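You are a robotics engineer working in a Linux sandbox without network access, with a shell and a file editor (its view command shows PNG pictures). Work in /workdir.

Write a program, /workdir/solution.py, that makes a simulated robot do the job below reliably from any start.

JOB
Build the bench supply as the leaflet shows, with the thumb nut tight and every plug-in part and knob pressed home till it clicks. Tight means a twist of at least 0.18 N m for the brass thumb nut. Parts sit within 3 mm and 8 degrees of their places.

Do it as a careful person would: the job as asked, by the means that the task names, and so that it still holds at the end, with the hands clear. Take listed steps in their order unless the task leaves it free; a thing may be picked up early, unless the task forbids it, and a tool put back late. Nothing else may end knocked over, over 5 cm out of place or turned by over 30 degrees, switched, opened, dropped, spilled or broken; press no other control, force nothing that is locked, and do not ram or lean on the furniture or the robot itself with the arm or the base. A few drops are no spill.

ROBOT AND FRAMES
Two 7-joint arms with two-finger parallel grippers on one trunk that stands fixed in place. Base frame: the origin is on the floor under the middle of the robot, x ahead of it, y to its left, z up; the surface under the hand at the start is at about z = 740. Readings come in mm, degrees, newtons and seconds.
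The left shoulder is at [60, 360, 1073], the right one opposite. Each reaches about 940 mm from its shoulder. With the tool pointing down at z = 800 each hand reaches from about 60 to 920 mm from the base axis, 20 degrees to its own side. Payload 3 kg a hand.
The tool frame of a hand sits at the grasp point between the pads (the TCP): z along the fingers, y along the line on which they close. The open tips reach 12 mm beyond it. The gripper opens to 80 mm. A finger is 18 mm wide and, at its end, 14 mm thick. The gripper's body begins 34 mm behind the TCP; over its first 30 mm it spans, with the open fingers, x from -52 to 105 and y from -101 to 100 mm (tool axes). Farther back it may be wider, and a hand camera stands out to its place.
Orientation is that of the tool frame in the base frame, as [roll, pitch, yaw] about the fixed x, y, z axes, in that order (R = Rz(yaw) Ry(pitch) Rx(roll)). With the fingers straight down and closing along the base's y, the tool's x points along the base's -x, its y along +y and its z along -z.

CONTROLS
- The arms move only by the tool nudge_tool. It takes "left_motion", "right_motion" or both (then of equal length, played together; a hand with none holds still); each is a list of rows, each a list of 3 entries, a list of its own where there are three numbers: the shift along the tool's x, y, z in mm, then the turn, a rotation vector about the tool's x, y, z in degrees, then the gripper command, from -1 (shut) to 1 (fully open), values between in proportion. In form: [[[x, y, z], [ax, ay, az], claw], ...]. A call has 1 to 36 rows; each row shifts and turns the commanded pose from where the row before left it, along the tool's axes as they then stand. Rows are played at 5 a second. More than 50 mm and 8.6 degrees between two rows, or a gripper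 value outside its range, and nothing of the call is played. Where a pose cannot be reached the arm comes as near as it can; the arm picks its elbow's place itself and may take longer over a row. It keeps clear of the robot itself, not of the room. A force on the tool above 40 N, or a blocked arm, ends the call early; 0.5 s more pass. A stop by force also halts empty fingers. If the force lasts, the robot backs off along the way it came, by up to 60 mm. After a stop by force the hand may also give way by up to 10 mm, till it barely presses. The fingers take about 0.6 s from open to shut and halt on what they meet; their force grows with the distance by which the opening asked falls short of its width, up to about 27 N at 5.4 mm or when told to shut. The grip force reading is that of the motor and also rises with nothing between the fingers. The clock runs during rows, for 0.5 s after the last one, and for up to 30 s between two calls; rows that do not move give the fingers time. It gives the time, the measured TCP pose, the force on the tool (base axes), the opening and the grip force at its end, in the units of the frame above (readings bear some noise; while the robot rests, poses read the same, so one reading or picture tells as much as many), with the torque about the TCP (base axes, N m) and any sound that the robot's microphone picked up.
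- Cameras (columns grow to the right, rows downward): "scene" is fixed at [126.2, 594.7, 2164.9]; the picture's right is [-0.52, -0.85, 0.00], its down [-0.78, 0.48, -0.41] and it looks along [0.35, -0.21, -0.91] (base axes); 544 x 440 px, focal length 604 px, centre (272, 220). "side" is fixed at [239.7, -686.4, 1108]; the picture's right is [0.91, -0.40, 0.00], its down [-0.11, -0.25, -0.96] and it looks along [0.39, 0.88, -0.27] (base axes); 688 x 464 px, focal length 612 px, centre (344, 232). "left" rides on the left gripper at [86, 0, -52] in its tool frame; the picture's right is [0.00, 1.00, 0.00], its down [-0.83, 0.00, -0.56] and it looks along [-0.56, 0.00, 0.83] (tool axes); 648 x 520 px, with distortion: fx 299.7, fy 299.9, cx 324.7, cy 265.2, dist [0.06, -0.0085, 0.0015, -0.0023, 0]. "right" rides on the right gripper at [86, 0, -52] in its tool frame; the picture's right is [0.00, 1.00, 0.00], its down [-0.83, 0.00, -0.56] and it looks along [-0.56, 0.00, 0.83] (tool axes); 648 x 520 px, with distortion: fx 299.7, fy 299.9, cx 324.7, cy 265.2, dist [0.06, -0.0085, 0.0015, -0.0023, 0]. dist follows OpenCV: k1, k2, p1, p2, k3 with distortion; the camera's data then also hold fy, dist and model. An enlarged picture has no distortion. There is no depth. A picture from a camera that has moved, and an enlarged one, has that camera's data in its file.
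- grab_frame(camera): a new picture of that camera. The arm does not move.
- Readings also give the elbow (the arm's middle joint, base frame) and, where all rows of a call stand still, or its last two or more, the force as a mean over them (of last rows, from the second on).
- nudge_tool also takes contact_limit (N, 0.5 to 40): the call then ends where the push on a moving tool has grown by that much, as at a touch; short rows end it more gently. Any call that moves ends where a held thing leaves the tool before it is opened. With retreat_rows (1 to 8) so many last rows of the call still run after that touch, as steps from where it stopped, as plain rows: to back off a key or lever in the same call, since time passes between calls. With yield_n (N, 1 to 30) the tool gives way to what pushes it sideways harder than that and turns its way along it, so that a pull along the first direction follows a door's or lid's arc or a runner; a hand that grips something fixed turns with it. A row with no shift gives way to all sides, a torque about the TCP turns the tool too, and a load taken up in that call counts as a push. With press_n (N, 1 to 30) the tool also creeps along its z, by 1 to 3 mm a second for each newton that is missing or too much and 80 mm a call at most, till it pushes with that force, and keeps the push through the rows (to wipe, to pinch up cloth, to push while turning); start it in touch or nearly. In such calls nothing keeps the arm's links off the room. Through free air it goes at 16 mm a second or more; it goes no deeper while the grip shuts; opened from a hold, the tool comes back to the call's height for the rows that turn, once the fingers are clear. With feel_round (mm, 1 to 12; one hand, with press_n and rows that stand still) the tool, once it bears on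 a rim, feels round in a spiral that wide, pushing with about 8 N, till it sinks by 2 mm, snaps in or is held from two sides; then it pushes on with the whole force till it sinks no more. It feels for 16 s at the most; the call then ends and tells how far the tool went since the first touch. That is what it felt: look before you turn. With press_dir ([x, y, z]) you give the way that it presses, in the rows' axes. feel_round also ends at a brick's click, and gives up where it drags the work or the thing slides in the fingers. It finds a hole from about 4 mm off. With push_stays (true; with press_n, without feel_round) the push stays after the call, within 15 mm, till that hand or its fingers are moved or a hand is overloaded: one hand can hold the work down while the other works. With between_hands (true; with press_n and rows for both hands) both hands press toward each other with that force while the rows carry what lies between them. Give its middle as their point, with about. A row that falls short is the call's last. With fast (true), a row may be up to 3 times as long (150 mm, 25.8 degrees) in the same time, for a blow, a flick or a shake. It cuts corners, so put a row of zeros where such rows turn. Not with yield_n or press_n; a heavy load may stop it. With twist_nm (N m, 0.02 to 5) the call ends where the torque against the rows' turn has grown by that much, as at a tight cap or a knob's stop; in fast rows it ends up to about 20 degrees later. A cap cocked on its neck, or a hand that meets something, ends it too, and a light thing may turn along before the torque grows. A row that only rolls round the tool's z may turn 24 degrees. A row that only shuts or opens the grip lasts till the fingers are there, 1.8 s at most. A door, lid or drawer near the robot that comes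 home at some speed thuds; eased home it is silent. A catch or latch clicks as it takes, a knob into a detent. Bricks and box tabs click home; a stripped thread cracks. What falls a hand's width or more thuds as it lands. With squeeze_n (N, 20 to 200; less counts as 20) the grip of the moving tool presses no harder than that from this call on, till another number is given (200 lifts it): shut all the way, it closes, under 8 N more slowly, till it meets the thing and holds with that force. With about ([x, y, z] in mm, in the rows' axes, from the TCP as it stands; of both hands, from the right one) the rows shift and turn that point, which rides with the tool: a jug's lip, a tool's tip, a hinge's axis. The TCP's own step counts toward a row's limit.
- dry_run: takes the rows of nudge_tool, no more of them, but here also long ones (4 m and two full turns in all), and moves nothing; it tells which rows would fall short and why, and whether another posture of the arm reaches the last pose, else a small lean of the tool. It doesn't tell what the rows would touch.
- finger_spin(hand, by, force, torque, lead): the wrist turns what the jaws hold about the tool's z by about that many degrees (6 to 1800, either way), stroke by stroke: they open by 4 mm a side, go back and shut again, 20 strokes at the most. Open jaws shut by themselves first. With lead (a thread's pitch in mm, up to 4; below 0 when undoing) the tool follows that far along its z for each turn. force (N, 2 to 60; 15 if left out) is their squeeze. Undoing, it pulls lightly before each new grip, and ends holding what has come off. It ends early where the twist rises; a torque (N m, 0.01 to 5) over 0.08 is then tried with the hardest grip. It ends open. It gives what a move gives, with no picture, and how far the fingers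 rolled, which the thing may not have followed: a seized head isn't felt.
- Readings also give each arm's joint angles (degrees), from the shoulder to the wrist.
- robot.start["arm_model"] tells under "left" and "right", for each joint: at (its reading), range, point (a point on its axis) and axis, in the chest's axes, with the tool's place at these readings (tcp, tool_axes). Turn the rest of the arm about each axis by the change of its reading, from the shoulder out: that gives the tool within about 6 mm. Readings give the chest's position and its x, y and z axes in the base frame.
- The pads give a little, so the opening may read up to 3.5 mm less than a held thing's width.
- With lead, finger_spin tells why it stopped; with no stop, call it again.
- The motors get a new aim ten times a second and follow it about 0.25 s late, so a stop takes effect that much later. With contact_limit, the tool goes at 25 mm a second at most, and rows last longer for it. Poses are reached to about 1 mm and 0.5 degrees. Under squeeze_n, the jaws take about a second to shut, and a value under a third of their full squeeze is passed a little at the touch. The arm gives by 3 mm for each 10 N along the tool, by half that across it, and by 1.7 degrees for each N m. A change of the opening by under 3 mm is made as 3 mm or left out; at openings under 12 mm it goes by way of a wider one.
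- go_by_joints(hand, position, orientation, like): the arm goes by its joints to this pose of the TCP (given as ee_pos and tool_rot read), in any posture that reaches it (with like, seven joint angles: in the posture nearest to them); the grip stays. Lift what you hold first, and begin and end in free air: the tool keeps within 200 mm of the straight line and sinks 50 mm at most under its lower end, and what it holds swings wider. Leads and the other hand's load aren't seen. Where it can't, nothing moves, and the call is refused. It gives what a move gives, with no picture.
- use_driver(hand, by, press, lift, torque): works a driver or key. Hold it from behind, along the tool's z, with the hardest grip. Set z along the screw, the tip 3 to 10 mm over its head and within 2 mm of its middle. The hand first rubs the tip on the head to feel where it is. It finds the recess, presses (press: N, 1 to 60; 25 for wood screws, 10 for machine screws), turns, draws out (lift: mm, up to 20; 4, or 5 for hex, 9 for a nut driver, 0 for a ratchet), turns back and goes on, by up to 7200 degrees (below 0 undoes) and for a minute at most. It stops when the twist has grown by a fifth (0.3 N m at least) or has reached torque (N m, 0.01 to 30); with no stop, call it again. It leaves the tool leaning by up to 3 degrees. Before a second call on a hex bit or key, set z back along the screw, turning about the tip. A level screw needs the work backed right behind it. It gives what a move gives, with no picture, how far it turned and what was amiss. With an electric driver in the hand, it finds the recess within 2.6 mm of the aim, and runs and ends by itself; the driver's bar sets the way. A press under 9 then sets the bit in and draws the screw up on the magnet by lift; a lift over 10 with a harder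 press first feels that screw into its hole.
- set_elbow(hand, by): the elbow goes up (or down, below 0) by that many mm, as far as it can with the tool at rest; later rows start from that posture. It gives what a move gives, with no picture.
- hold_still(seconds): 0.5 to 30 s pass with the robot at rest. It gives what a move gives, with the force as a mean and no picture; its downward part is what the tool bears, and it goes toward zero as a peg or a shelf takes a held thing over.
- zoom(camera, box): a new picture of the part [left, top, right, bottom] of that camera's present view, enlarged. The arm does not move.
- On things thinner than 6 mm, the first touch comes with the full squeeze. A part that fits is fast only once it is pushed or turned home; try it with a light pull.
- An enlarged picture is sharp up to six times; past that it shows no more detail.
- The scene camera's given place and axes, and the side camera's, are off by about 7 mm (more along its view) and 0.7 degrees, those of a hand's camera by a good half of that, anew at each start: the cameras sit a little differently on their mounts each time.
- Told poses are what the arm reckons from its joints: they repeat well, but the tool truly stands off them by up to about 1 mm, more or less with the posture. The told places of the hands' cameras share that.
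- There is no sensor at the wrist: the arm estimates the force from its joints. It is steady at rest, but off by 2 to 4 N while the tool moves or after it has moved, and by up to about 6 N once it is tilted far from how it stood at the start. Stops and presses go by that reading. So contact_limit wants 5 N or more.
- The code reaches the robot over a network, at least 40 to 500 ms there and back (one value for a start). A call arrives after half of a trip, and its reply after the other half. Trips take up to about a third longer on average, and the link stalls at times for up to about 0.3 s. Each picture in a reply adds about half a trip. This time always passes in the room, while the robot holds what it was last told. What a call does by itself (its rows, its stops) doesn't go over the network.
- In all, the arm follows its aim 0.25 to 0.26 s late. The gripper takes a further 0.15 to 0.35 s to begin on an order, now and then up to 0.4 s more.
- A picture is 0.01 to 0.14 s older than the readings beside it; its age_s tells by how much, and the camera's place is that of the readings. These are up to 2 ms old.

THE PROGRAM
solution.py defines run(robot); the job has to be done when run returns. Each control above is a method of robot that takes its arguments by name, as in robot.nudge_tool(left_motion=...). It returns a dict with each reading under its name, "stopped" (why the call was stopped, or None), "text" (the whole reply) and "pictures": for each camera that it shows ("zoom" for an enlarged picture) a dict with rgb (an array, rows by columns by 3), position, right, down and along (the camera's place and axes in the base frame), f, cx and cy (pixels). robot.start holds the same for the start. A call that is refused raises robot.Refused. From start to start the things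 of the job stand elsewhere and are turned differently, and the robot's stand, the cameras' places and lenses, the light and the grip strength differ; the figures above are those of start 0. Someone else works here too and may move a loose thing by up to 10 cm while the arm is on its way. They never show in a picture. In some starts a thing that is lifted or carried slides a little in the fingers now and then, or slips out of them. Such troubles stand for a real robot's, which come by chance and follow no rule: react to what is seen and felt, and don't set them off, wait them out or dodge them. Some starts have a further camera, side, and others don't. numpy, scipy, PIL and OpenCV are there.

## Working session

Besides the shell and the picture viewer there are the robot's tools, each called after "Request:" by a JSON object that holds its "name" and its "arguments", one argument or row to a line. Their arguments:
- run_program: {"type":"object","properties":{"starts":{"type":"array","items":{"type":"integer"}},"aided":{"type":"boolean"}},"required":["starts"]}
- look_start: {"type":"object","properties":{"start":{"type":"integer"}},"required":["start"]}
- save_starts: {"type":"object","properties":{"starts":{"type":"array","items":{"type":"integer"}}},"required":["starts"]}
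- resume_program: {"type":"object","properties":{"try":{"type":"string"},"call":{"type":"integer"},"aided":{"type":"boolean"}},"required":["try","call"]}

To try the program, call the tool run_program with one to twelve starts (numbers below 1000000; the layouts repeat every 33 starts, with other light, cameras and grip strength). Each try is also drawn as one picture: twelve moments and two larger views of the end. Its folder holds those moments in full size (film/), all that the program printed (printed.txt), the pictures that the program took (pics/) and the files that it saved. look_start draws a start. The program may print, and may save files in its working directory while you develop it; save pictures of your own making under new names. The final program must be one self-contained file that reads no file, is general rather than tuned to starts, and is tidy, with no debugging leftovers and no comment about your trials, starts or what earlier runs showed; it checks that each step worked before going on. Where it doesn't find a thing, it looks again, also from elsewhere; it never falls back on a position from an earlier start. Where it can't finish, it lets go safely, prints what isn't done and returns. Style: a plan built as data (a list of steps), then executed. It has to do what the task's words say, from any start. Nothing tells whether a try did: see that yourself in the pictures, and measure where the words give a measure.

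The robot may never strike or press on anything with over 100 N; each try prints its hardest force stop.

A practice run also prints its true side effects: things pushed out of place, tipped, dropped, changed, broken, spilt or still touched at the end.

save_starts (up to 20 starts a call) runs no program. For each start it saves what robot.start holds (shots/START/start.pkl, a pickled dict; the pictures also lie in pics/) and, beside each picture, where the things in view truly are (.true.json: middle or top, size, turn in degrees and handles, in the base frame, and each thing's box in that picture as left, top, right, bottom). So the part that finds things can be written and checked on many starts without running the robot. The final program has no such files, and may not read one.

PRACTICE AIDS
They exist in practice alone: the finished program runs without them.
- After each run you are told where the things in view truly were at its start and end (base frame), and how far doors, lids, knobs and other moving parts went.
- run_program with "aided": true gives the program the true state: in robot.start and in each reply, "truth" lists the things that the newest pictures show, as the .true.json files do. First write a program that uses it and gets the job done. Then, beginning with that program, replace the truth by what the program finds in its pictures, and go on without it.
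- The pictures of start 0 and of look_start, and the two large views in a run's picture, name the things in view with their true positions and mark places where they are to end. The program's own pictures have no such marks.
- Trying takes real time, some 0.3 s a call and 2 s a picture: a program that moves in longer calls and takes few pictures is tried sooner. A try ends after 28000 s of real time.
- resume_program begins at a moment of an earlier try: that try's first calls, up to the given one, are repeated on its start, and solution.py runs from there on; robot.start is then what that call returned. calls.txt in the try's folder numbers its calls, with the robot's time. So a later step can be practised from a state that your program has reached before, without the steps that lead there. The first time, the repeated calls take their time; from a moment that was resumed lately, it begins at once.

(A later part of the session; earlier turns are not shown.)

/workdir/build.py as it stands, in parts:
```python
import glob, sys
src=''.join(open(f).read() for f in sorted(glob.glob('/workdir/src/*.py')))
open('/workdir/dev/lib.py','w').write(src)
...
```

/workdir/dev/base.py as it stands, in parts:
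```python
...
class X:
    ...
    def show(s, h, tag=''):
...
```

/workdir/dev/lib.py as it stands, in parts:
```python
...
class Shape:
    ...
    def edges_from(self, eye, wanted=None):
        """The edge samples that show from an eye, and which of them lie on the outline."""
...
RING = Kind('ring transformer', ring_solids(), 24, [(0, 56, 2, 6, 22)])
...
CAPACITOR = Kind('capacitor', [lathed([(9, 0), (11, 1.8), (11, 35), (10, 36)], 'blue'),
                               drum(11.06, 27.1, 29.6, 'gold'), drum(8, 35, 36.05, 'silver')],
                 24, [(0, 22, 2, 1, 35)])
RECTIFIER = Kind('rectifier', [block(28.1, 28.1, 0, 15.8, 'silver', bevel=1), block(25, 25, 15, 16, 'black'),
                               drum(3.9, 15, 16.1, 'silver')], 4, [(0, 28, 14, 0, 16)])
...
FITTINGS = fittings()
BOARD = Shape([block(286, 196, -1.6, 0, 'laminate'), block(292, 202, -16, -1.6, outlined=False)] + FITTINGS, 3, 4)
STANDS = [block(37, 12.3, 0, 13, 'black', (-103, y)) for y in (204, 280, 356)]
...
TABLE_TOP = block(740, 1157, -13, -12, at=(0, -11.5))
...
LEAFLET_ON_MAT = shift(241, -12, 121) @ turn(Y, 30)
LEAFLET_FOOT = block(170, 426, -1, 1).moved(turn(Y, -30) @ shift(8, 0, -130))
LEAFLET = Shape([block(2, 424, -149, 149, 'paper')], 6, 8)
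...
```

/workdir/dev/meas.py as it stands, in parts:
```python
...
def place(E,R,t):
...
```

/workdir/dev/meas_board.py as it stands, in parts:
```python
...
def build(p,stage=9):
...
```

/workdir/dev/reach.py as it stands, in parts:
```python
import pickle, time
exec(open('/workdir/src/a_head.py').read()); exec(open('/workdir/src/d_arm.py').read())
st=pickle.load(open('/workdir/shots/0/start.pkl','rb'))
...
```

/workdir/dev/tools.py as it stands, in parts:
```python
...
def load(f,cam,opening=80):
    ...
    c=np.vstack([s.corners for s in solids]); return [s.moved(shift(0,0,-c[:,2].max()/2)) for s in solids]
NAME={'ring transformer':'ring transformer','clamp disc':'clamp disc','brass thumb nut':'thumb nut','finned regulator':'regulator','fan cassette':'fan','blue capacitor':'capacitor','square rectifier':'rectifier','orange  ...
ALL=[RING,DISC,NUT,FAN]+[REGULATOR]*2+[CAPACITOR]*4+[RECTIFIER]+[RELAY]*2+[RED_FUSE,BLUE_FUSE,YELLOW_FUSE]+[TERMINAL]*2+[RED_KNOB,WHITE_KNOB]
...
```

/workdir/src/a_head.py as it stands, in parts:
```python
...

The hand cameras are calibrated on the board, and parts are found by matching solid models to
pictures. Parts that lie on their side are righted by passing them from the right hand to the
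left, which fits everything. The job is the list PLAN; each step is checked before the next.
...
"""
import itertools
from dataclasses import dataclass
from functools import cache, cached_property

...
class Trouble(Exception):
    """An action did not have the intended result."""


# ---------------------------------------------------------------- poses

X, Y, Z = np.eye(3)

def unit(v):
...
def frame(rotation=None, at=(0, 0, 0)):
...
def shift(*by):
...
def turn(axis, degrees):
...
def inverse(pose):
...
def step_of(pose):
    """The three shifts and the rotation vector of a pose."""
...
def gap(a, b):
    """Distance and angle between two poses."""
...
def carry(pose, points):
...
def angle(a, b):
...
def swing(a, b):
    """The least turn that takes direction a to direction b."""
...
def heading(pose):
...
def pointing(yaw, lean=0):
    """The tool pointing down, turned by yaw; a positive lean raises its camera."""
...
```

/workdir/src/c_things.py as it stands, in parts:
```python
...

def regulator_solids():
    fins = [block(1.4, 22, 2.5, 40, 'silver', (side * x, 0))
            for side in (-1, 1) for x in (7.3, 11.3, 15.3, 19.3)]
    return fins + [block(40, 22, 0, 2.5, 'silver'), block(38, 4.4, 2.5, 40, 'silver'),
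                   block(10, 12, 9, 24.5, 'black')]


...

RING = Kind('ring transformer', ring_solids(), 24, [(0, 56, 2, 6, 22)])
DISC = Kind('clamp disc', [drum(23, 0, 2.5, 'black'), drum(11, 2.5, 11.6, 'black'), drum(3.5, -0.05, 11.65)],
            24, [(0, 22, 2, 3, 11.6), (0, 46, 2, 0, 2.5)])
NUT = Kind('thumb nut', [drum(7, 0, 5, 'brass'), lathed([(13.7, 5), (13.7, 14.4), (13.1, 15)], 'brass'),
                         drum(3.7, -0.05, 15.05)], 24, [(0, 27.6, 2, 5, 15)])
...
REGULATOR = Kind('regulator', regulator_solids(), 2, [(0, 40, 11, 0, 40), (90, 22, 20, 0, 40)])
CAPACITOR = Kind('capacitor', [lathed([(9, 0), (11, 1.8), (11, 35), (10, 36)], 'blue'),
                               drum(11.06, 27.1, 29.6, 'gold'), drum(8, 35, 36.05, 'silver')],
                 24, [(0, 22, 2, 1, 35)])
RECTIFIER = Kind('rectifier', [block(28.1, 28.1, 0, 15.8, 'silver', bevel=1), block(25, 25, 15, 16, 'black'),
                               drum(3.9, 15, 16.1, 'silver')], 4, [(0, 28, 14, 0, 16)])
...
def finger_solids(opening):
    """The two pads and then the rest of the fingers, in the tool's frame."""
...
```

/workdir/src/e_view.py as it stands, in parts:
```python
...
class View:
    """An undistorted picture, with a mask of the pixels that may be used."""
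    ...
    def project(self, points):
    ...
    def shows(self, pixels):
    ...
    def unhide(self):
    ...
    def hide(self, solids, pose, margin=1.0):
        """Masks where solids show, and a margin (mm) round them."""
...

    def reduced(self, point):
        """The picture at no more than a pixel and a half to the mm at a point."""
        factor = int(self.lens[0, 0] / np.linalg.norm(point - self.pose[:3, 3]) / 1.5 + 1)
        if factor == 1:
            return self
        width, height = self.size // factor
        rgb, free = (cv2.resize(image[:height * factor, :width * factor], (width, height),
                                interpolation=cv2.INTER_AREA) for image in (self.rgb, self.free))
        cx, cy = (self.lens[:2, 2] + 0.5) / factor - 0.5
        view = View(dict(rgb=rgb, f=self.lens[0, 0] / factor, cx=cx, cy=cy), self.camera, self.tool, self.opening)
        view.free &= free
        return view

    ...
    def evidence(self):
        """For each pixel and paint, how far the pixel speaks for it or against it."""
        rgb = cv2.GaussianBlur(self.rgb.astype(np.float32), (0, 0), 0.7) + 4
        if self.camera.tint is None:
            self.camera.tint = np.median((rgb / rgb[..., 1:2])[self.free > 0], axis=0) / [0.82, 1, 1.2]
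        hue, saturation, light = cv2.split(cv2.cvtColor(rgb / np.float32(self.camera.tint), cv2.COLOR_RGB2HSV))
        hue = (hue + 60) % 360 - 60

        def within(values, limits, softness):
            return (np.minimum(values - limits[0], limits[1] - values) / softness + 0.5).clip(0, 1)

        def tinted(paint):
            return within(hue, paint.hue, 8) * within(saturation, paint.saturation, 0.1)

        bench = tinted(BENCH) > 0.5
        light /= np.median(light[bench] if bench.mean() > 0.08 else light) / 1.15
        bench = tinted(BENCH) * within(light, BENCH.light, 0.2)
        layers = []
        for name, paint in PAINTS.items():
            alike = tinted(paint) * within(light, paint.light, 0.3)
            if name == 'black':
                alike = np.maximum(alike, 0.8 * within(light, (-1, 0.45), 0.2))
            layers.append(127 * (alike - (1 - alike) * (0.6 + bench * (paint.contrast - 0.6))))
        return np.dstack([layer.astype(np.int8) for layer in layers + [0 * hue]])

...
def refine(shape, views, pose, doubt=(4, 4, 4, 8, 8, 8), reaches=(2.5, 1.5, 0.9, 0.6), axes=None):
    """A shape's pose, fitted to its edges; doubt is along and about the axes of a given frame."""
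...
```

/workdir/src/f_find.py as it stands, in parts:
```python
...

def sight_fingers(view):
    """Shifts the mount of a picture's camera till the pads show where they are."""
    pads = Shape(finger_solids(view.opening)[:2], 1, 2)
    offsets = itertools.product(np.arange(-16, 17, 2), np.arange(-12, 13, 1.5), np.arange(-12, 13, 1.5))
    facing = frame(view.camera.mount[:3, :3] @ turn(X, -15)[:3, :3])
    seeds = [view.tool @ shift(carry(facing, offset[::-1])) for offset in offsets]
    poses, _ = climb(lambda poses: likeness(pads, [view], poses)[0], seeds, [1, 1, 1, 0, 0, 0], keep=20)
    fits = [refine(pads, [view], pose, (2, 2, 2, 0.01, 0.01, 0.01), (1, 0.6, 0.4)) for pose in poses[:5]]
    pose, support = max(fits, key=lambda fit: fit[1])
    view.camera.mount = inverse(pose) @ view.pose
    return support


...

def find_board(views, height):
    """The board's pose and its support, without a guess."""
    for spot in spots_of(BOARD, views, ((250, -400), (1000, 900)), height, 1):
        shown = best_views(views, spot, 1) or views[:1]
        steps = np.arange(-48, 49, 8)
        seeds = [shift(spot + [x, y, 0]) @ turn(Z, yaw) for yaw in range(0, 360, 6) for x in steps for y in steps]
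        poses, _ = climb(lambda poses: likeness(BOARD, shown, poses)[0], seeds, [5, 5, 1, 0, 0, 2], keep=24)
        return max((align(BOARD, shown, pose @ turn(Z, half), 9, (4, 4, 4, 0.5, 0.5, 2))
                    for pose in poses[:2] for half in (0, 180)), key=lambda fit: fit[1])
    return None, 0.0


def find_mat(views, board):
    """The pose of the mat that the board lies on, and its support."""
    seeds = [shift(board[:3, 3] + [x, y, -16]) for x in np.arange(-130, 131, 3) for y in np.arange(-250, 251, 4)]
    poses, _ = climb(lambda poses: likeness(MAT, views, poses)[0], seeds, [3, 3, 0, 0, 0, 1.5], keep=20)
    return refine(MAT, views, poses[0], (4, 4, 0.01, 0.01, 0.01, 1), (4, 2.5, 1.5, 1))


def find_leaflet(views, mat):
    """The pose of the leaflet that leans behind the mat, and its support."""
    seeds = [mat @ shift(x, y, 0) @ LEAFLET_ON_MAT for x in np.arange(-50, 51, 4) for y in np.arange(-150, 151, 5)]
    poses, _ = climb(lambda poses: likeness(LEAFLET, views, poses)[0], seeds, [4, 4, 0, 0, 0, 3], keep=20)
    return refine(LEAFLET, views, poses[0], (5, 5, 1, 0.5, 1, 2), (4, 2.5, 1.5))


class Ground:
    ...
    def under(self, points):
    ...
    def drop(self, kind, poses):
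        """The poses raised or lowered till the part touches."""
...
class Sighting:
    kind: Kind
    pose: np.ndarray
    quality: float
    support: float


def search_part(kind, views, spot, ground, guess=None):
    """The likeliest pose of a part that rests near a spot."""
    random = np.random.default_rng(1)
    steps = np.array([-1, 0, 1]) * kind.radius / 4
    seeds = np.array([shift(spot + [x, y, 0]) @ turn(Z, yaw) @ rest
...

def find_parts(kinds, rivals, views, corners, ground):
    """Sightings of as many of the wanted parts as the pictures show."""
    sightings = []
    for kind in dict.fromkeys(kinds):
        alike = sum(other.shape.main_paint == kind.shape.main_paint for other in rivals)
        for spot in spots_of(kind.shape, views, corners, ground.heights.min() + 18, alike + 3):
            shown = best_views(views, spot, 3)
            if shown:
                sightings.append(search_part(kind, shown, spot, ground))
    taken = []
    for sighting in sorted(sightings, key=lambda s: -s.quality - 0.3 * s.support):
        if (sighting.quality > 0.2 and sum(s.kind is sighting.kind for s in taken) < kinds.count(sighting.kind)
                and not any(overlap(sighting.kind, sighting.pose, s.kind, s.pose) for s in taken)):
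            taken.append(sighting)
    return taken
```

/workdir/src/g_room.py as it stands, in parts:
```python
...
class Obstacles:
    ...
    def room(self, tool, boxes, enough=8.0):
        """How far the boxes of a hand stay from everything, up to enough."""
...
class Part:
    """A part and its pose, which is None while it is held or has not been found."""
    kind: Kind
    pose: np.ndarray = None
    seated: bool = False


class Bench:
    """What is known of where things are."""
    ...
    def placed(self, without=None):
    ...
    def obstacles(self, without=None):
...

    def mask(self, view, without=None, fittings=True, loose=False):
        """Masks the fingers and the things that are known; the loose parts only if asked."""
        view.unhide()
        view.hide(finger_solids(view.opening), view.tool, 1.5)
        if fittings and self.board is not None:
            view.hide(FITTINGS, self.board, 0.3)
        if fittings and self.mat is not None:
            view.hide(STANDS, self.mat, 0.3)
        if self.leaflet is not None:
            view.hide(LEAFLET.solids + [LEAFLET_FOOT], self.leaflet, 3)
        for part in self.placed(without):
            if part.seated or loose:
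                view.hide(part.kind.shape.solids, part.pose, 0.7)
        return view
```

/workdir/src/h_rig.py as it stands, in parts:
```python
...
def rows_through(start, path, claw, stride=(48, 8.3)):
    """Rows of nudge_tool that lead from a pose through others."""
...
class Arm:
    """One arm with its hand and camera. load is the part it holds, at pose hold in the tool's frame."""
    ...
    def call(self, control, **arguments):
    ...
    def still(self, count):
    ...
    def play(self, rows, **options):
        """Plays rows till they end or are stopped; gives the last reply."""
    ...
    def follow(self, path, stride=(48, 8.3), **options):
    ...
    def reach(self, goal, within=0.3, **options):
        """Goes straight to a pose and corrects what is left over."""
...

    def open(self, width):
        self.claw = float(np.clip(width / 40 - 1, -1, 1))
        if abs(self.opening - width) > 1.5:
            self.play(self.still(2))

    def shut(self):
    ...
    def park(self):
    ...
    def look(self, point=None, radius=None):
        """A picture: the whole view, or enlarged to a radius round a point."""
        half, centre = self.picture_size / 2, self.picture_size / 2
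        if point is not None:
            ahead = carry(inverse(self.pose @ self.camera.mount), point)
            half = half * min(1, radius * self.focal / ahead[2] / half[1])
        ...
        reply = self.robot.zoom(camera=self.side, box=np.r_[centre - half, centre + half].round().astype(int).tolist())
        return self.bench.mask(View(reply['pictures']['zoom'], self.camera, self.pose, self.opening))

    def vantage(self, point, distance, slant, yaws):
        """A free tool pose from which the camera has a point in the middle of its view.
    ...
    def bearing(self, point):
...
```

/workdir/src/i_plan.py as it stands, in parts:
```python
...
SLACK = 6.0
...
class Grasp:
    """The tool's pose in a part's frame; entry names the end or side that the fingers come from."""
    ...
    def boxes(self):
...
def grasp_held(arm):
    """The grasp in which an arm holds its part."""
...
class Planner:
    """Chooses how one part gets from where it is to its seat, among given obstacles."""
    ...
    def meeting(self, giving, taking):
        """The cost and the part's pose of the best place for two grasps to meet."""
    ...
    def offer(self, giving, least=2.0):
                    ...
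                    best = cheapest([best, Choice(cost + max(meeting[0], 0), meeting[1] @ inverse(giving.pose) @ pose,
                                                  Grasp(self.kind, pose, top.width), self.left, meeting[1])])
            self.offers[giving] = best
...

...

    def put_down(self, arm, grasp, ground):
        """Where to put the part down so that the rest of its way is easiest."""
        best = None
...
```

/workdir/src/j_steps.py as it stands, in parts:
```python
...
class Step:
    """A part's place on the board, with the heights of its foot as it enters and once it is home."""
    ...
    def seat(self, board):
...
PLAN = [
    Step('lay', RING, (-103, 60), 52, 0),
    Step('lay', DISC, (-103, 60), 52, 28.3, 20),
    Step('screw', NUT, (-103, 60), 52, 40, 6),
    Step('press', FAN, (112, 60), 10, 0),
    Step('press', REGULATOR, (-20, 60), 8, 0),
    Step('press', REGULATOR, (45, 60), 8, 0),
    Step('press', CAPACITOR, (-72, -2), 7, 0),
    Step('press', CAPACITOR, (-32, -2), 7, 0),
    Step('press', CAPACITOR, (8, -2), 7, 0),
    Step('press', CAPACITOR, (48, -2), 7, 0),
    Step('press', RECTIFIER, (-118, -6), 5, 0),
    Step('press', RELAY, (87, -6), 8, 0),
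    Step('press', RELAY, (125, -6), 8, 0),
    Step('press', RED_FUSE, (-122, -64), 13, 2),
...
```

```bash
cd /workdir; python3 - <<'E'
import re
def sub(f,a,b):
    s=open(f).read(); assert a in s,(f,a); open(f,'w').write(s.replace(a,b))
sub('src/j_steps.py',"    Step('press', RECTIFIER, (-118, -6), 5, 0),\n","")
sub('src/j_steps.py',"    Step('press', CAPACITOR, (-72, -2), 7, 0),\n","    Step('press', RECTIFIER, (-118, -6), 5, 0),\n    Step('press', CAPACITOR, (-72, -2), 7, 0),\n")
sub('src/i_plan.py',"Grasp(self.kind, pose, top.width), self.left, meeting[1])","Grasp(self.kind, pose, top.width, 0, 'top'), self.left, meeting[1])")
s=open('src/g_room.py').read()
i=s.index('    def mask(self')
s=s[:i]+'''    def mask(self, view, part=None, at=None, fittings=True, loose=True):
        """Masks the fingers and known things other than a part; those behind a point at are left."""
        things = [([*LEAFLET.solids, LEAFLET_FOOT], self.leaflet, 3)]
        things += [(STANDS, self.mat, 0.3)] + [(FITTINGS, self.board, 0.3)] * fittings
        things += [(other.kind.shape.solids, other.pose, 0.7) for other in self.placed(part) if loose or other.seated]
        eye = view.pose[:3, 3]
        depth = np.inf if at is None else np.linalg.norm(at[:2] - eye[:2])
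        view.unhide()
        view.hide(finger_solids(view.opening), view.tool, 1.5)
        for solids, pose, margin in things:
            if pose is not None:
                view.hide([solid for solid in solids
                           if np.linalg.norm(carry(pose, solid.corners.mean(0))[:2] - eye[:2]) < depth], pose, margin)
        return view

    def move_board(self, pose):
        for part in self.parts:
            if part.seated:
                part.pose = pose @ inverse(self.board) @ part.pose
        self.board = pose
'''
open('src/g_room.py','w').write(s)
sub('src/h_rig.py',"return self.bench.mask(View(reply['pictures']['zoom'], self.camera, self.pose, self.opening))","return self.bench.mask(View(reply['pictures']['zoom'], self.camera, self.pose, self.opening), loose=False)")
sub('src/h_rig.py','''    def open(self, width):''','''    def touch(self, goal, force=8):
        """Goes toward a pose till it meets something; gives how far it stopped short."""
        self.play(rows_through(self.pose, [goal], self.claw, (5, 2)) + self.still(1), contact_limit=force)
        return gap(self.pose, goal)[0]

    def press(self, force, seconds, **options):
        """Pushes straight down; gives the reply."""
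        down = self.pose[:3, :3].T @ -Z
        return self.play(self.still(int(5 * seconds)), press_n=force, press_dir=down.tolist(), **options)

    def rise(self, by):
        self.follow([shift(0, 0, by) @ self.pose])

    def back_off(self, by):
        self.follow([self.pose @ shift(0, 0, -by)])

    def open(self, width):''')
E
cat > src/k_look.py <<'E'


# ---------------------------------------------------------------- keeping track of things

SURVEY = {'left': [(-200, 0), (-200, 220), (-200, 400), (0, 400), (0, 250), (0, 30)],
          'right': [(-200, -430), (-200, -200), (-30, -250), (-30, -430)]}


def settled(kind, views, pose, ground):
    """A part's pose, laid flat if it all but lies flat on level ground."""
    if kind is RING and pose[2, 2] < 0:
        pose = pose @ turn(X, 180)
    ups = [sign * pose[:3, k] for k in range(3) for sign in (-1, 1)]
    if kind.round:
        ups = [pose[:3, 2], -pose[:3, 2], unit(Z - pose[2, 2] * pose[:3, 2])]
    up = max(ups, key=lambda up: up[2])
    flat = ground.drop(kind, np.array([frame((swing(up, Z) @ pose)[:3, :3], pose[:3, 3])]))[0]
    if angle(up, Z) > 6 or abs(flat[2, 3] - pose[2, 3]) > 2.5 or np.ptp(ground.under(carry(flat, 0.6 * kind.rim))) > 1:
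        return pose
    return refine(kind.shape, views, flat, (2, 2, 0.3, 0.3, 0.3, 4), (1.5, 1, 0.7))[0]


class Lookout:
    """Keeps what is known of the bench true to what the hands' cameras show."""

    def __init__(self, bench, left, right):
        self.bench, self.left, self.right, self.mirages = bench, left, right, []

    def overlook(self, arm, x, y, height=345):
        """A whole picture from high above a place."""
        pose = pointing(0, 15)
        pose[:3, 3] = [x, y, self.bench.table + height] - carry(pose, arm.camera.mount[:3, 3])
        arm.travel(pose)
        return arm.look()

    def sight_hand(self, arm):
        """Pictures of a hand's fingers, which give its camera's place roughly."""
        views = []
        for opening in (60, 14):
            arm.open(opening)
            views.append(arm.look(arm.pose[:3, 3], 40))
            views[-1].unhide()
        sight_fingers(views[0])
        return views

    def calibrate(self, arm, finger_views, yaws):
        """Fits a hand's camera to pictures of the board from all round."""
        bench, views = self.bench, []
        for yaw in yaws:
            pose = arm.vantage(bench.board[:3, 3], 290, 34, [yaw, yaw - 15, yaw + 15])
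            if pose is not None:
                arm.travel(pose)
                views.append(bench.mask(arm.look(bench.board[:3, 3], 175), fittings=False))
        board, support = calibrate(finger_views, views, bench.board)
        if support < 0.55:
            raise Trouble(f'the {arm.side} camera does not make out the board')
        return board

    def set_up(self):
        """Finds the board, the mat and the leaflet, calibrates both cameras and finds the parts."""
        bench, left, right = self.bench, self.left, self.right
        right.park()
        views = [self.overlook(left, 440, y) for y in (480, 270, 60)]
        left.camera.tint = views[1].bench_tint()
        fingers = self.sight_hand(left)
        bench.board, support = find_board(views, bench.table + 28)
        if support < 0.4:
            raise Trouble('the board is not in sight')
        bench.board = self.calibrate(left, fingers, (0, 80, 170, -80))
        for view in views:
            bench.mask(view).hide(BOARD.solids[:2], bench.board, 2)
        bench.mat = find_mat(views, bench.board)[0]
        left.park()
        right.camera.tint = self.overlook(right, 440, -100).bench_tint()
        self.calibrate(right, self.sight_hand(right), (10, 50, 90, 130))
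        views = self.survey()
        for view in views:
            view.hide(BOARD.solids[:2], bench.board, 2)
        bench.mat = find_mat(views, bench.board)[0]
        leaflet, support = find_leaflet(views, bench.mat)
        bench.leaflet = leaflet if support > 0.35 else bench.mat @ LEAFLET_ON_MAT
        self.identify(views)

    def survey(self, offset=(0, 0), height=345):
        """Pictures of the whole bench."""
        views = []
        for arm in (self.right, self.left):
            arm.other.park()
            for spot in SURVEY[arm.side]:
                with suppress(Trouble):
                    views.append(self.overlook(arm, *(self.bench.mat[:2, 3] + spot + offset), height))
        return views

    def identify(self, views, corners=None, on_board=False):
        """Looks through pictures for the parts whose places are not known."""
        bench = self.bench
        lost = [part for part in bench.parts if part.pose is None and part not in (self.left.load, self.right.load)]
        for view in views:
            bench.mask(view).keep(TABLE_TOP, bench.mat)
            if not on_board:
                view.hide(BOARD.solids[:2], bench.board)
        if corners is None:
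            corners = bench.mat[:2, 3] - [360, 590], bench.mat[:2, 3] + [340, 570]
        kinds = [part.kind for part in lost]
        for sighting in find_parts(kinds, views, corners, bench.ground(), self.mirages):
            next(part for part in lost if part.kind is sighting.kind and part.pose is None).pose = sighting.pose

    def search_near(self, point):
        """Looks round a place for parts that are lost."""
        arm = self.nearest(point)
        arm.other.park()
        views = []
        for aside in (-35, 35):
            pose = arm.vantage(point, 290, 15, arm.bearing(point) + np.array([aside, 0, -aside]))
            if pose is not None:
                arm.travel(pose)
                views.append(arm.look(point, 190))
        self.identify(views, (point[:2] - 170, point[:2] + 170), on_board=True)

    def nearest(self, point):
        return min((self.left, self.right), key=lambda arm: np.linalg.norm(point - arm.linkage.points[0]))

    def examine(self, part, views):
        """Fits a loose part to close pictures; its place is forgotten if they don't show it there."""
        bench, point = self.bench, part.pose[:3, 3]
        views = [bench.mask(view, part, point) for view in views]
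        ground = bench.ground()
        sighting = search_part(part.kind, views, point, ground, part.pose)
        if sighting.worth < 0.45:
            part.pose = None
            self.mirages.append((part.kind, point))
            self.search_near(point)
            raise Trouble(f'the {part.kind.name} is not where it was seen')
        part.pose = settled(part.kind, views, sighting.pose, ground)

    def inspect(self, arm, part, yaw):
        """A close picture of a loose part, from aside of a given heading."""
        point = part.pose[:3, 3]
        pose = arm.vantage(point, 170, 25, [*(yaw + np.array([60, -60, 30, -30, 0])), arm.bearing(point)])
        if pose is None:
            return []
        arm.travel(pose)
        return [arm.look(point, part.kind.radius + 30)]

    def gauge(self, arm, spread, views=()):
        """Measures how a hand holds its part."""
        kind, guess = arm.load.kind, arm.pose @ arm.hold
        views = [self.bench.mask(view, at=guess[:3, 3]) for view in views or [arm.look(guess[:3, 3], kind.radius + 12)]]
        sighting = search_held(kind, views, guess, arm.pose, spread)
        if sighting.worth < 0.55:
            wider = search_held(kind, views, guess, arm.pose, (6, 1, 7, 12, 35, 12))
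            sighting = max(sighting, wider, key=lambda sighting: sighting.worth)
        arm.hold = inverse(arm.pose) @ sighting.pose
        return sighting

    def check_board(self, view):
        """The board's pose as a close picture of the left hand shows it."""
        bench, left = self.bench, self.left
        bench.mask(view, fittings=False)
        if left.load:
            view.hide(left.load.kind.shape.solids, left.pose @ left.hold, 1.5)
        pivot = shift(*(left.pose[:2, 3] - bench.board[:2, 3]), 0)
        pose, support = refine(BOARD, [view], bench.board, (2, 2, 1.5, 0.3, 0.3, 0.6), (2.5, 1.5, 0.9, 0.6, 0.4))
        return pose, support
E
cat > src/l_job.py <<'E'


# ---------------------------------------------------------------- doing the job

HOVER = 45


class Job:
    """Carries out the steps of a plan."""

    def __init__(self, robot, plan):
        readings, self.bench = dict(robot.start), Bench([step.kind for step in plan])
        self.left, self.right = (Arm(robot, side, readings, self.bench) for side in ('left', 'right'))
        self.left.other, self.right.other = self.right, self.left
        self.lookout = Lookout(self.bench, self.left, self.right)

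    def planner(self, step, part):
        return Planner(self.left, self.right, step, step.seat(self.bench.board), self.bench.obstacles(part))

    def choose(self, kind):
        """A loose part of a kind; it is looked for if none is known."""
        for offset, height in (((0, 0), 345), ((40, -60), 280), ((-40, 40), 280), (None, None)):
            parts = [part for part in self.bench.placed() if part.kind is kind and not part.seated]
            if parts:
                return min(parts, key=lambda part: part.tries)
            if offset:
                self.lookout.identify(self.lookout.survey(offset, height), on_board=any(offset))
        raise Missing(f'no {kind.name} is to be seen')

    def carry_out(self, step):
        """Brings a part home, by whatever move comes next from where it is."""
        for _ in range(14):
            arm = self.left if self.left.load else self.right if self.right.load else None
            try:
                if arm is None:
                    self.pick(step, self.choose(step.kind))
                    continue
                planner, grasp = self.planner(step, arm.load), grasp_held(arm)
                if arm is self.left and planner.fit(grasp):
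                    return self.fit(step, planner)
                if arm is self.right and planner.offer(grasp):
                    self.hand_over(planner)
                else:
                    self.put_down(arm, planner)
            except Trouble as trouble:
                print(f'{step.kind.name}: {trouble}')
                self.recover()
        raise Missing('too many tries')

    def recover(self):
        """Gets the hands clear, and looks for a part that has left one."""
        for arm in (self.left, self.right):
            with suppress(Trouble):
                arm.play(arm.still(2))
                point = arm.pose[:3, 3]
                lost = arm.load and arm.opening < 3
                if lost:
                    arm.load = None
                if self.bench.obstacles().room(arm.pose, arm.boxes(), 15) < 15:
                    arm.rise(50)
                if lost:
                    self.lookout.search_near(np.r_[point[:2], self.bench.table + 15])

    def pick(self, step, part):
        lookout, ground, planner = self.lookout, self.bench.ground(), self.planner(step, part)
        part.tries += 1
        choice = planner.pick(part.pose, ground)
        arm = choice.arm if choice else lookout.nearest(part.pose[:3, 3])
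        arm.other.park()
        views = lookout.inspect(arm, part, heading(choice.tool) + 180 if choice else arm.bearing(part.pose[:3, 3]))
        for _ in range(3):
            if views:
                lookout.examine(part, views[-2:])
            choice = planner.pick(part.pose, ground)
            if not choice:
                raise Trouble('there is no way to take it')
            hover = choice.tool @ shift(0, 0, -HOVER)
            if choice.arm is arm and np.all(np.array(gap(arm.pose, hover)) < (20, 20)):
                break
            arm = choice.arm
            arm.other.park()
            arm.open(choice.grasp.width + SLACK + 10)
            arm.travel(hover)
            views.append(arm.look(part.pose[:3, 3], part.kind.radius + 25))
        self.take(arm, choice.tool, choice.grasp.width)
        arm.load, arm.hold, part.pose = part, inverse(arm.pose) @ part.pose, None
        arm.rise(HOVER)
        lookout.gauge(arm, (2, 0.4, 2, 1, 6, 1) if choice.grasp.entry != 'other' else (3, 1, 3, 12, 12, 8))

    def take(self, arm, tool, width):
        """Moves a hand along its fingers to a pose, and shuts it on something of a given width."""
        arm.open(width + SLACK)
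        arm.reach(tool @ shift(0, 0, -24), 0.4)
        try:
            if arm.touch(tool) > 2.5:
                raise Trouble('the fingers met something')
            arm.shut()
            if not max(3, 0.7 * width - 4) < arm.opening < width + 3:
                raise Trouble(f'the jaws shut to {arm.opening:.0f} mm instead of {width:.0f} mm')
        except Trouble:
            arm.open(width + SLACK)
            arm.back_off(HOVER)
            raise

    def hand_over(self, planner):
        """Passes the part from the right hand to the left one, which takes it from its top."""
        left, right = self.left, self.right
        offer = planner.offer(grasp_held(right))
        left.park()
        right.travel(offer.giver)
        self.lookout.gauge(right, (2, 0.4, 2, 1, 6, 1))
        offer = planner.offer(grasp_held(right))
        if not offer:
            raise Trouble('it has moved in the fingers')
        right.travel(offer.giver)
        left.open(offer.grasp.width + SLACK)
        left.travel(offer.tool @ shift(0, 0, -HOVER))
        guess = right.pose @ right.hold
        view = self.bench.mask(left.look(guess[:3, 3], planner.kind.radius + 12), at=guess[:3, 3])
        view.hide(finger_solids(right.opening), right.pose, 1.5)
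        seen = search_held(planner.kind, [view], guess, left.pose, (1.5, 1.5, 1.5, 1.5, 1.5, 1.5)).pose
        self.take(left, seen @ offer.grasp.pose, offer.grasp.width)
        left.load, left.hold, right.load = right.load, inverse(left.pose) @ seen, None
        right.open(right.opening + SLACK + 2)
        right.back_off(HOVER)
        right.park()
        self.lookout.gauge(left, (1.5, 0.4, 1.5, 1, 3, 1))

    def put_down(self, arm, planner):
        """Sets the part down where it can be taken better."""
        choice = planner.put_down(arm, grasp_held(arm), self.bench.ground())
        if not choice:
            raise Trouble('there is no place to put it down')
        arm.other.park()
        arm.travel(shift(0, 0, 30) @ choice.tool)
        arm.touch(choice.tool, 6)
        part, arm.load = arm.load, None
        part.pose = arm.pose @ arm.hold
        arm.open(arm.opening + SLACK + 2)
        arm.back_off(HOVER)

    def fit(self, step, planner):
        """Lines the part up over its place, and puts it home."""
        left, bench, part = self.left, self.bench, self.left.load
        self.right.park()
        choice = planner.fit(grasp_held(left))
        way = inverse(step.seat(bench.board)) @ choice.tool @ left.hold
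        travel = step.mouth - step.floor
        left.travel(shift(0, 0, travel + 10) @ choice.tool)
        view = left.look()
        self.lookout.gauge(left, (1.5, 0.3, 1.5, 0.7, 3, 0.7), [view])
        board, support = self.lookout.check_board(view)
        home = step.seat(board) @ way @ inverse(left.hold)
        left.reach(shift(0, 0, travel + 2) @ home, 0.2)
        short = left.touch(home, 7)
        if step.action != 'lay' and short > travel - 1.5:
            left.press(10, 1, feel_round=3)
        if step.action == 'press':
            left.press(26, 2)
        if step.action == 'screw':
            left.press(6, 1)
            for _ in range(4):
                reply = left.call('finger_spin', hand='left', by=1800, force=15, torque=0.26, lead=1.0)
                if reply['stopped']:
                    break
        part.pose, part.seated, left.load = step.seat(board) @ way, True, None
        left.open(choice.grasp.width + SLACK)
        left.back_off(HOVER)


def run(robot):
    job = Job(robot, PLAN)
    job.lookout.set_up()
    for step in PLAN:
        job.carry_out(step)
E
python3 - <<'E'
def sub(f,a,b):
    s=open(f).read(); assert a in s,(f,a); open(f,'w').write(s.replace(a,b))
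import os; os.chdir('/workdir')
sub('src/a_head.py','import itertools\n','import itertools\nfrom contextlib import suppress\n')
sub('src/a_head.py','''intended result."""
''','''intended result."""


class Missing(Exception):
    """A step cannot be done."""
''')
sub('src/g_room.py','    seated: bool = False\n','    seated: bool = False\n    tries: int = 0\n')
sub('src/e_view.py','''        if self.camera.tint is None:
            self.camera.tint = np.median((rgb / rgb[..., 1:2])[self.free > 0], axis=0) / [0.82, 1, 1.2]
''','')
sub('src/e_view.py','''    def reduced(self''','''    def keep(self, solid, pose):
        """Masks all but where the top of a solid shows."""
        low, high = solid.corners.min(0), solid.corners.max(0)
        column, row = np.meshgrid(*map(np.arange, self.size))
        seen = inverse(pose) @ self.pose
        rays = np.dstack([column, row, np.ones_like(row)]) @ (seen[:3, :3] @ np.linalg.inv(self.lens)).T
        hits = seen[:2, 3] + rays[..., :2] * (high[2] - seen[2, 3]) / np.minimum(rays[..., 2:], -1e-6)
        self.free &= ((low[:2] < hits) & (hits < high[:2])).all(2)

    def bench_tint(self):
        """The colour cast, for a picture that shows mostly bench."""
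        rgb = cv2.GaussianBlur(self.rgb.astype(np.float32), (0, 0), 0.7) + 4
        return np.median((rgb / rgb[..., 1:2])[self.free > 0], axis=0) / [0.82, 1, 1.2]

    def reduced(self''')
sub('src/f_find.py','''    support: float

''','''    support: float

    @property
    def worth(self):
        return self.quality + 0.3 * self.support

''')
sub('src/f_find.py','''def find_parts(kinds, rivals, views, corners, ground):
    """Sightings of as many of the wanted parts as the pictures show."""''','''def find_parts(kinds, views, corners, ground, mirages):
    """Sightings of as many of the wanted parts as the pictures show, but for known mirages."""''')
sub('src/f_find.py','for other in rivals)','for other in kinds)')
sub('src/f_find.py','key=lambda s: -s.quality - 0.3 * s.support','key=lambda sighting: -sighting.worth')
sub('src/f_find.py','''    taken = []
''','''    sightings = [s for s in sightings if s.worth > 0.75 or not any(
        kind is s.kind and np.linalg.norm(point - s.pose[:3, 3]) < 15 for kind, point in mirages)]
    taken = []
''')
E
cat > dev/hook.py <<'E'
# ======== dev hook
import pickle, time, io, base64, zlib, sys, traceback
np.set_printoptions(precision=1, suppress=True, linewidth=200)
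class DEV: n=0; job=None; views=[]; t0=time.time(); last=None; verbose=False; pics=0; events=[]; truth={}
NAME={'ring transformer':'ring transformer','clamp disc':'clamp disc','brass thumb nut':'thumb nut','finned regulator':'regulator','fan cassette':'fan','blue capacitor':'capacitor','square rectifier':'rectifier','orange relay':'relay','red blade fuse':'red fuse','blue blade fuse':'blue fuse','yellow blade fuse':'yellow fuse'}
LOG=open('log.txt','w')
def log(*a): print(f'[{DEV.n}]',*a,file=LOG,flush=True)
_print=print
def say(*a): _print(f'[{DEV.n}]',*a); log(*a)
class Proxy:
    def __init__(s,robot,start): s.robot=robot; s.start=start; s.Refused=robot.Refused
    def __getattr__(s,name):
        f=getattr(s.robot,name)
        def g(**k):
            r=f(**k); DEV.n+=1
            if r.get('truth'): DEV.truth=r['truth']
            if name!='zoom':
                h=k.get('hand') or ('left' if 'left_motion' in k else 'right')
                o={a:(np.round(b,2).tolist() if a=='press_dir' else b) for a,b in k.items() if 'motion' not in a}
                extra=[l for l in r['text'].split('\n') if l.strip() and not l.startswith(('left_','right_','chest','t:'))]
                log(f"   {name} {h} n{len(k.get(h+'_motion',[]))} {o or ''} t{r['t']:.0f} p{np.array(r[h+'_ee_pos'])} r{np.array(r[h+'_tool_rot'])} F{np.array(r[h+'_wrist_force'])} o{r[h+'_opening']} g{r[h+'_grasp_force']}",r['stopped'] or '',' | '.join(extra))
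            else: DEV.pics+=1
            return r
        return g
def overlay(v,items,g=0.7):
    im=(255*(v.rgb/255.)**g).astype(np.uint8); im[v.free==0]=(im[v.free==0]*0.6).astype(np.uint8)
    for shape,pose,col in items:
        sh,_=shape.edges_from((inverse(pose)@v.pose)[:3,3]); P=carry(pose,shape.edge[sh]); P=P[carry(inverse(v.pose),P)[:,2]>10]
        for u in v.project(P):
            if abs(u).max()<5000: cv2.circle(im,tuple(np.int32((u+.5)*16-8)),14,col,-1,cv2.LINE_AA,4)
    return im
def snap(name,views,items):
    for i,v in enumerate(views): cv2.imwrite(f'o{DEV.n:04d}_{name.replace(" ","")}{i}.jpg',overlay(v,items)[:,:,::-1],[1,85])
def err(kind,pose,axes=None):
    c=[t for t in DEV.truth if NAME.get(t['name'])==kind.name]
    if not c: return ''
    t=min(c,key=lambda t:np.linalg.norm(pose[:3,3]-t['centre'])); e=pose[:3,3]-t['centre']
    if axes is not None: e=e@axes[:3,:3]
    return f"err{e} tilt {angle(pose[:3,2],Z):.1f}/{t['tilt']}"
_look=Arm.look
def look(self,*a,**k):
    v=_look(self,*a,**k); v.n=DEV.n
    DEV.views.append(dict(n=DEV.n,side=self.side,tool=v.tool,opening=v.opening,lens=v.lens,mount=self.camera.mount,tint=self.camera.tint,truth=DEV.truth,other=self.other.pose,other_opening=self.other.opening)); return v
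Arm.look=look
def event(what,**k): DEV.events.append(dict(what=what,n=DEV.n,**k))
_held=search_held
def search_held(kind,views,guess,tool,spread):
    t=time.time(); s=_held(kind,views,guess,tool,spread)
    d=step_of(inverse(frame(tool[:3,:3],guess[:3,3]))@s.pose@inverse(guess)@frame(tool[:3,:3],guess[:3,3]))
    log(f'held {kind.name} {s.quality:.2f}/{s.support:.2f} moved {d}',err(kind,s.pose,tool),f'{time.time()-t:.1f}s')
    event('held',kind=kind.name,views=[v.n for v in views],guess=guess,tool=tool,spread=spread,pose=s.pose,state=state())
    snap('held_'+kind.name,views,[(kind.shape,s.pose,(255,0,255))]); return s
_examine=Lookout.examine
_search=search_part
def search_part(kind,views,spot,ground,guess=None):
    s=_search(kind,views,spot,ground,guess)
    if guess is not None:
        log(f'part {kind.name} {s.quality:.2f}/{s.support:.2f} at {s.pose[:3,3]} moved {np.array(gap(guess,s.pose))}',err(kind,s.pose)); snap('part_'+kind.name,views[-1:],[(kind.shape,s.pose,(255,0,255))])
        event('part',kind=kind.name,views=[v.n for v in views],guess=guess,pose=s.pose,state=state())
    return s
def examine(self,part,views):
    _examine(self,part,views); log('  settled',part.pose[:3,3],err(part.kind,part.pose))
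Lookout.examine=examine
_find=find_parts
def find_parts(kinds,views,corners,ground,mirages):
    t=time.time(); T=_find(kinds,views,corners,ground,mirages)
    log(f'find {len(T)}/{len(kinds)} {time.time()-t:.0f}s:','; '.join(f'{s.kind.name[:9]} {s.worth:.2f} {s.pose[:3,3].round()} t{angle(s.pose[:3,2],Z):.0f}' for s in T))
    event('find',kinds=[k.name for k in kinds],views=[v.n for v in views],corners=corners,state=state())
    snap('find',views,[(s.kind.shape,s.pose,(255,0,255)) for s in T]); return T
def wrap(obj,name,show):
    f=obj[name] if isinstance(obj,dict) else getattr(obj,name)
    def g(*a,**k):
        t=time.time(); r=f(*a,**k); log(name,show(r,*a,**k),f'{time.time()-t:.1f}s'); return r
    if isinstance(obj,dict): obj[name]=g
    else: setattr(obj,name,g)
def pz(p): return 'None' if p is None else f'{p[:3,3]} yaw {heading(p):.1f}'
for nm in ('calibrate','find_board','find_mat','find_leaflet'): wrap(globals(),nm,lambda r,*a:f'{pz(r[0])} {r[1]:.2f}')
wrap(globals(),'sight_fingers',lambda r,v:f'{r:.2f} {v.camera.mount[:3,3]}')
def ch(c): return 'NONE' if not c else f'{c.arm.side} {c.grasp.entry} w{c.grasp.width:.0f} lean{angle(c.tool[:3,2],-Z):.0f} c{c.cost:.1f} at {c.tool[:3,3]} g{c.grasp.pose[:3,3]}'
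_pick=Planner.pick
def ppick(self,pose,ground,*a,**k):
    t=time.time(); c=_pick(self,pose,ground,*a,**k)
    if not a: log('plan pick',ch(c),f'{time.time()-t:.1f}s')
    return c
Planner.pick=ppick
wrap(Planner,'put_down',lambda r,*a:ch(r))
def state():
    j=DEV.job; b=j.bench
    return dict(board=b.board,mat=b.mat,leaflet=b.leaflet,parts=[{k:v for k,v in vars(p).items() if k!='kind'} for p in b.parts],
      arms=[dict(mount=a.camera.mount,tint=a.camera.tint,claw=a.claw,hold=a.hold,load=b.parts.index(a.load) if a.load else None) for a in (j.left,j.right)],n=DEV.n,step=DEV.step)
STATES={}; DEV.step=0
def dump(): pickle.dump(dict(states=STATES,views=DEV.views,events=DEV.events,start=DEV.start),open('dev.pkl','wb'))
def stage(name):
    f=getattr(Job,name)
    def g(self,*a,**k):
        STATES[DEV.n]=state(); log('==',name,PLAN[DEV.step].kind.name if DEV.step<len(PLAN) else '',f'real {time.time()-DEV.t0:.0f}s'); return f(self,*a,**k)
    setattr(Job,name,g)
for nm in ('pick','hand_over','put_down','fit','recover'): stage(nm)
_co=Job.carry_out
def carry_out(self,step):
    DEV.step=[s is step for s in PLAN].index(True)
    if DEV.step<FIRST: return
    if DEV.step>=LAST: raise SystemExit
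    try: return _co(self,step)
    finally: dump()
Job.carry_out=carry_out
_init=Job.__init__
def init(self,*a): _init(self,*a); DEV.job=self
Job.__init__=init
_run=run
FIRST,LAST,RESUME=0,99,None
def print(*a): say(*a)
def restore(self):
    j=DEV.job; b=j.bench; s=RESUME['state']; b.board,b.mat,b.leaflet=s['board'],s['mat'],s['leaflet']
    for p,d in zip(b.parts,s['parts']): vars(p).update(d)
    for a,d in zip((j.left,j.right),s['arms']):
        a.camera.mount,a.camera.tint,a.claw,a.hold=d['mount'],d['tint'],d['claw'],d['hold']; a.load=None if d['load'] is None else b.parts[d['load']]
        a.readings.update({k:v for k,v in DEV.now.items() if k!='pictures'})
    j.left.play(j.left.still(1))
def run(robot):
    global FIRST
    start=robot.start; DEV.now=start
    if RESUME:
        start=RESUME['start']; DEV.n=RESUME['state']['n']; FIRST=RESUME['state']['step']; Lookout.set_up=restore
        for p in start['pictures'].values(): p['rgb']=np.zeros(p['shape'],np.uint8)
    DEV.start={**start,'pictures':{k:{**{a:b for a,b in p.items() if a!='rgb'},'shape':p['rgb'].shape} for k,p in start['pictures'].items()}}
    try: _run(Proxy(robot,start))
    except SystemExit: pass
    except Exception: say(traceback.format_exc()[-900:])
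    finally: dump(); say(f'real {time.time()-DEV.t0:.0f}s, {DEV.pics} pictures')
E
cat > mk.py <<'E'
"""mk.py [last=N] [resume=RUN:CALL] [extra.py ...] -> solution.py with the dev hook"""
import sys, pickle, base64, zlib, subprocess, glob
a=dict(x.split('=') for x in sys.argv[1:] if '=' in x); extra=[x for x in sys.argv[1:] if '=' not in x]
subprocess.run(['python3','/workdir/build.py','/workdir/dev/hook.py',*extra],check=True)
tail=f"\nLAST={a.get('last',99)}\n"
if 'resume' in a:
    r,c=a['resume'].split(':'); d=pickle.load(open(glob.glob(f'/workdir/runs/{r}*/dev.pkl')[0],'rb'))
    blob=base64.b64encode(zlib.compress(pickle.dumps(dict(state=d['states'][int(c)],start=d['start'])))).decode()
    tail+=f"RESUME=pickle.loads(zlib.decompress(base64.b64decode('{blob}')))\n"
open('/workdir/solution.py','a').write(tail)
E
python3 mk.py last=1 && python3 -c "import solution" && python3 -m pyflakes solution.py 2>&1 | head
```

```text
python3.13: No module named pyflakes
```

Request:
{"name": "run_program", "arguments": {
  "starts": [0],
  "aided": true
}}

```text
start 0: the program crashed; ended at 5 s after 1 calls; force stops 0; side effects: none; picture: runs/008_start0/film.png
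truly, at the start (base frame, mm): supply chassis middle [616.0, 244.0, 786.0], turned -90.0 degrees; ring transformer middle [762.0, 639.0, 766.0], turned -91.0 degrees; clamp disc middle [507.0, 661.0, 753.0], turned -36.0 degrees; brass thumb nut middle [673.0, 688.0, 747.0], turned -153.0 degrees; finned regulator middle [746.0, 296.0, 763.0], turned 84.0 degrees; finned regulator middle [442.0, -42.0, 751.0], turned -120.0 degrees; fan cassette middle [671.0, -48.0, 761.0], turned 102.0 degrees; square rectifier middle [839.0, 561.0, 748.0], turned 34.0 degrees; blue capacitor middle [577.0, 635.0, 763.0], turned 113.0 degrees; blue capacitor middle [435.0, 622.0, 751.0], turned -53.0 degrees; blue capacitor middle [614.0, 587.0, 763.0], turned 114.0 degrees; blue capacitor middle [655.0, 486.0, 763.0], turned -127.0 degrees; orange relay middle [819.0, -51.0, 750.0], turned -4.0 degrees; orange relay middle [793.0, -188.0, 750.0], turned 136.0 degrees; red blade fuse middle [487.0, 514.0, 755.0], turned -180.0 degrees; blue blade fuse middle [472.0, 187.0, 745.0], turned -68.0 degrees
truly, at the end (base frame, mm): supply chassis middle [616.0, 244.0, 786.0], turned -90.0 degrees; ring transformer middle [762.0, 639.0, 766.0], turned -91.0 degrees; clamp disc middle [507.0, 661.0, 753.0], turned -36.0 degrees; brass thumb nut middle [673.0, 688.0, 747.0], turned -153.0 degrees; finned regulator middle [746.0, 296.0, 763.0], turned 84.0 degrees; finned regulator middle [442.0, -42.0, 751.0], turned -120.0 degrees; fan cassette middle [671.0, -48.0, 761.0], turned 102.0 degrees; square rectifier middle [839.0, 561.0, 748.0], turned 34.0 degrees; blue capacitor middle [577.0, 635.0, 763.0], turned 113.0 degrees; blue capacitor middle [435.0, 622.0, 751.0], turned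 -53.0 degrees; blue capacitor middle [614.0, 587.0, 763.0], turned 114.0 degrees; blue capacitor middle [655.0, 486.0, 763.0], turned -127.0 degrees; orange relay middle [819.0, -51.0, 750.0], turned -4.0 degrees; orange relay middle [793.0, -188.0, 750.0], turned 136.0 degrees; red blade fuse middle [487.0, 514.0, 755.0], turned -180.0 degrees; blue blade fuse middle [472.0, 187.0, 745.0], turned -68.0 degrees
)
  File "solution.py", line 1147, in play
    reply = self.call('nudge_tool', **{self.side + '_motion': rows[first:first + 36]}, **options)
  File "solution.py", line 1135, in call
    reply = getattr(self.robot, control)(**arguments)
  File "solution.py", line 1934, in g
    log(f"   {name} {h} n{len(k.get(h+'_motion',[]))} {o or ''} t{r['t']:.0f} p{np.array(r[h+'_ee_pos'])} r{np.array(r[h+'_tool_rot'])} F{np.array(r[h+'_wrist_force'])} o{r[h+'_opening']} g{r[h+'_grasp_force']}",r['stopped'] or '',' | '.join(extra))
    ~~~^^^^^^^^^^^^^^^^^^^^^^^^^^^^^^^^^^^^^^^^^^^^^^^^^^^^^^^^^^^^^^^^^^^^^^^^^^^^^^^^^^^^^^^^^^^^^^^^^^^^^^^^^^^^^^^^^^^^^^^^^^^^^^^^^^^^^^^^^^^^^^^^^^^^^^^^^^^^^^^^^^^^^^^^^^^^^^^^^^^^^^^^^^^^^^^^^^^^^^^^^^^^^^^^^^^^^^^^^^^^^^^^^^^^^^^^^^^^^^^^^^
  File "solution.py", line 1920, in log
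    def log(*a): print(f'[{DEV.n}]',*a,file=LOG,flush=True)
                 ~~~~~^^^^^^^^^^^^^^^^^^^^^^^^^^^^^^^^^^^^^
TypeError: print() got an unexpected keyword argument 'file'

During handling of the above exception, another exception occurred:

Traceback (most recent call last):
  File "solution.py", line 2042, in run
    except Exception: say(traceback.format_exc()[-900:])
                      ~~~^^^^^^^^^^^^^^^^^^^^^^^^^^^^^^^
  File "solution.py", line 1922, in say
    def say(*a): _print(f'[{DEV.n}]',*a); log(*a)
                                          ~~~^^^^
  File "solution.py", line 1920, in log
    def log(*a): print(f'[{DEV.n}]',*a,file=LOG,flush=True)
                 ~~~~~^^^^^^^^^^^^^^^^^^^^^^^^^^^^^^^^^^^^^
TypeError: print() got an unexpected keyword argument 'file'

During handling of the above exception, another exception occurred:

Traceback (most recent call last):
  File "solution.py", line 2043, in run
    finally: dump(); say(f'real {time.time()-DEV.t0:.0f}s, {DEV.pics} pictures')
                     ~~~^^^^^^^^^^^^^^^^^^^^^^^^^^^^^^^^^^^^^^^^^^^^^^^^^^^^^^^^
  File "solution.py", line 1922, in say
    def say(*a): _print(f'[{DEV.n}]',*a); log(*a)
                                          ~~~^^^^
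  File "solution.py", line 1920, in log
    def log(*a): print(f'[{DEV.n}]',*a,file=LOG,flush=True)
                 ~~~~~^^^^^^^^^^^^^^^^^^^^^^^^^^^^^^^^^^^^^
TypeError: print() got an unexpected keyword argument 'file'
```

```bash
cd /workdir; python3 - <<'E'
s=open('dev/hook.py').read()
s=s.replace("def log(*a): print(f'[{DEV.n}]',*a,file=LOG,flush=True)\n_print=print","_print=print\ndef log(*a): _print(f'[{DEV.n}]',*a,file=LOG,flush=True)")
open('dev/hook.py','w').write(s)
E
python3 mk.py last=3; rm -f log.txt
```

```text
(no output)
```

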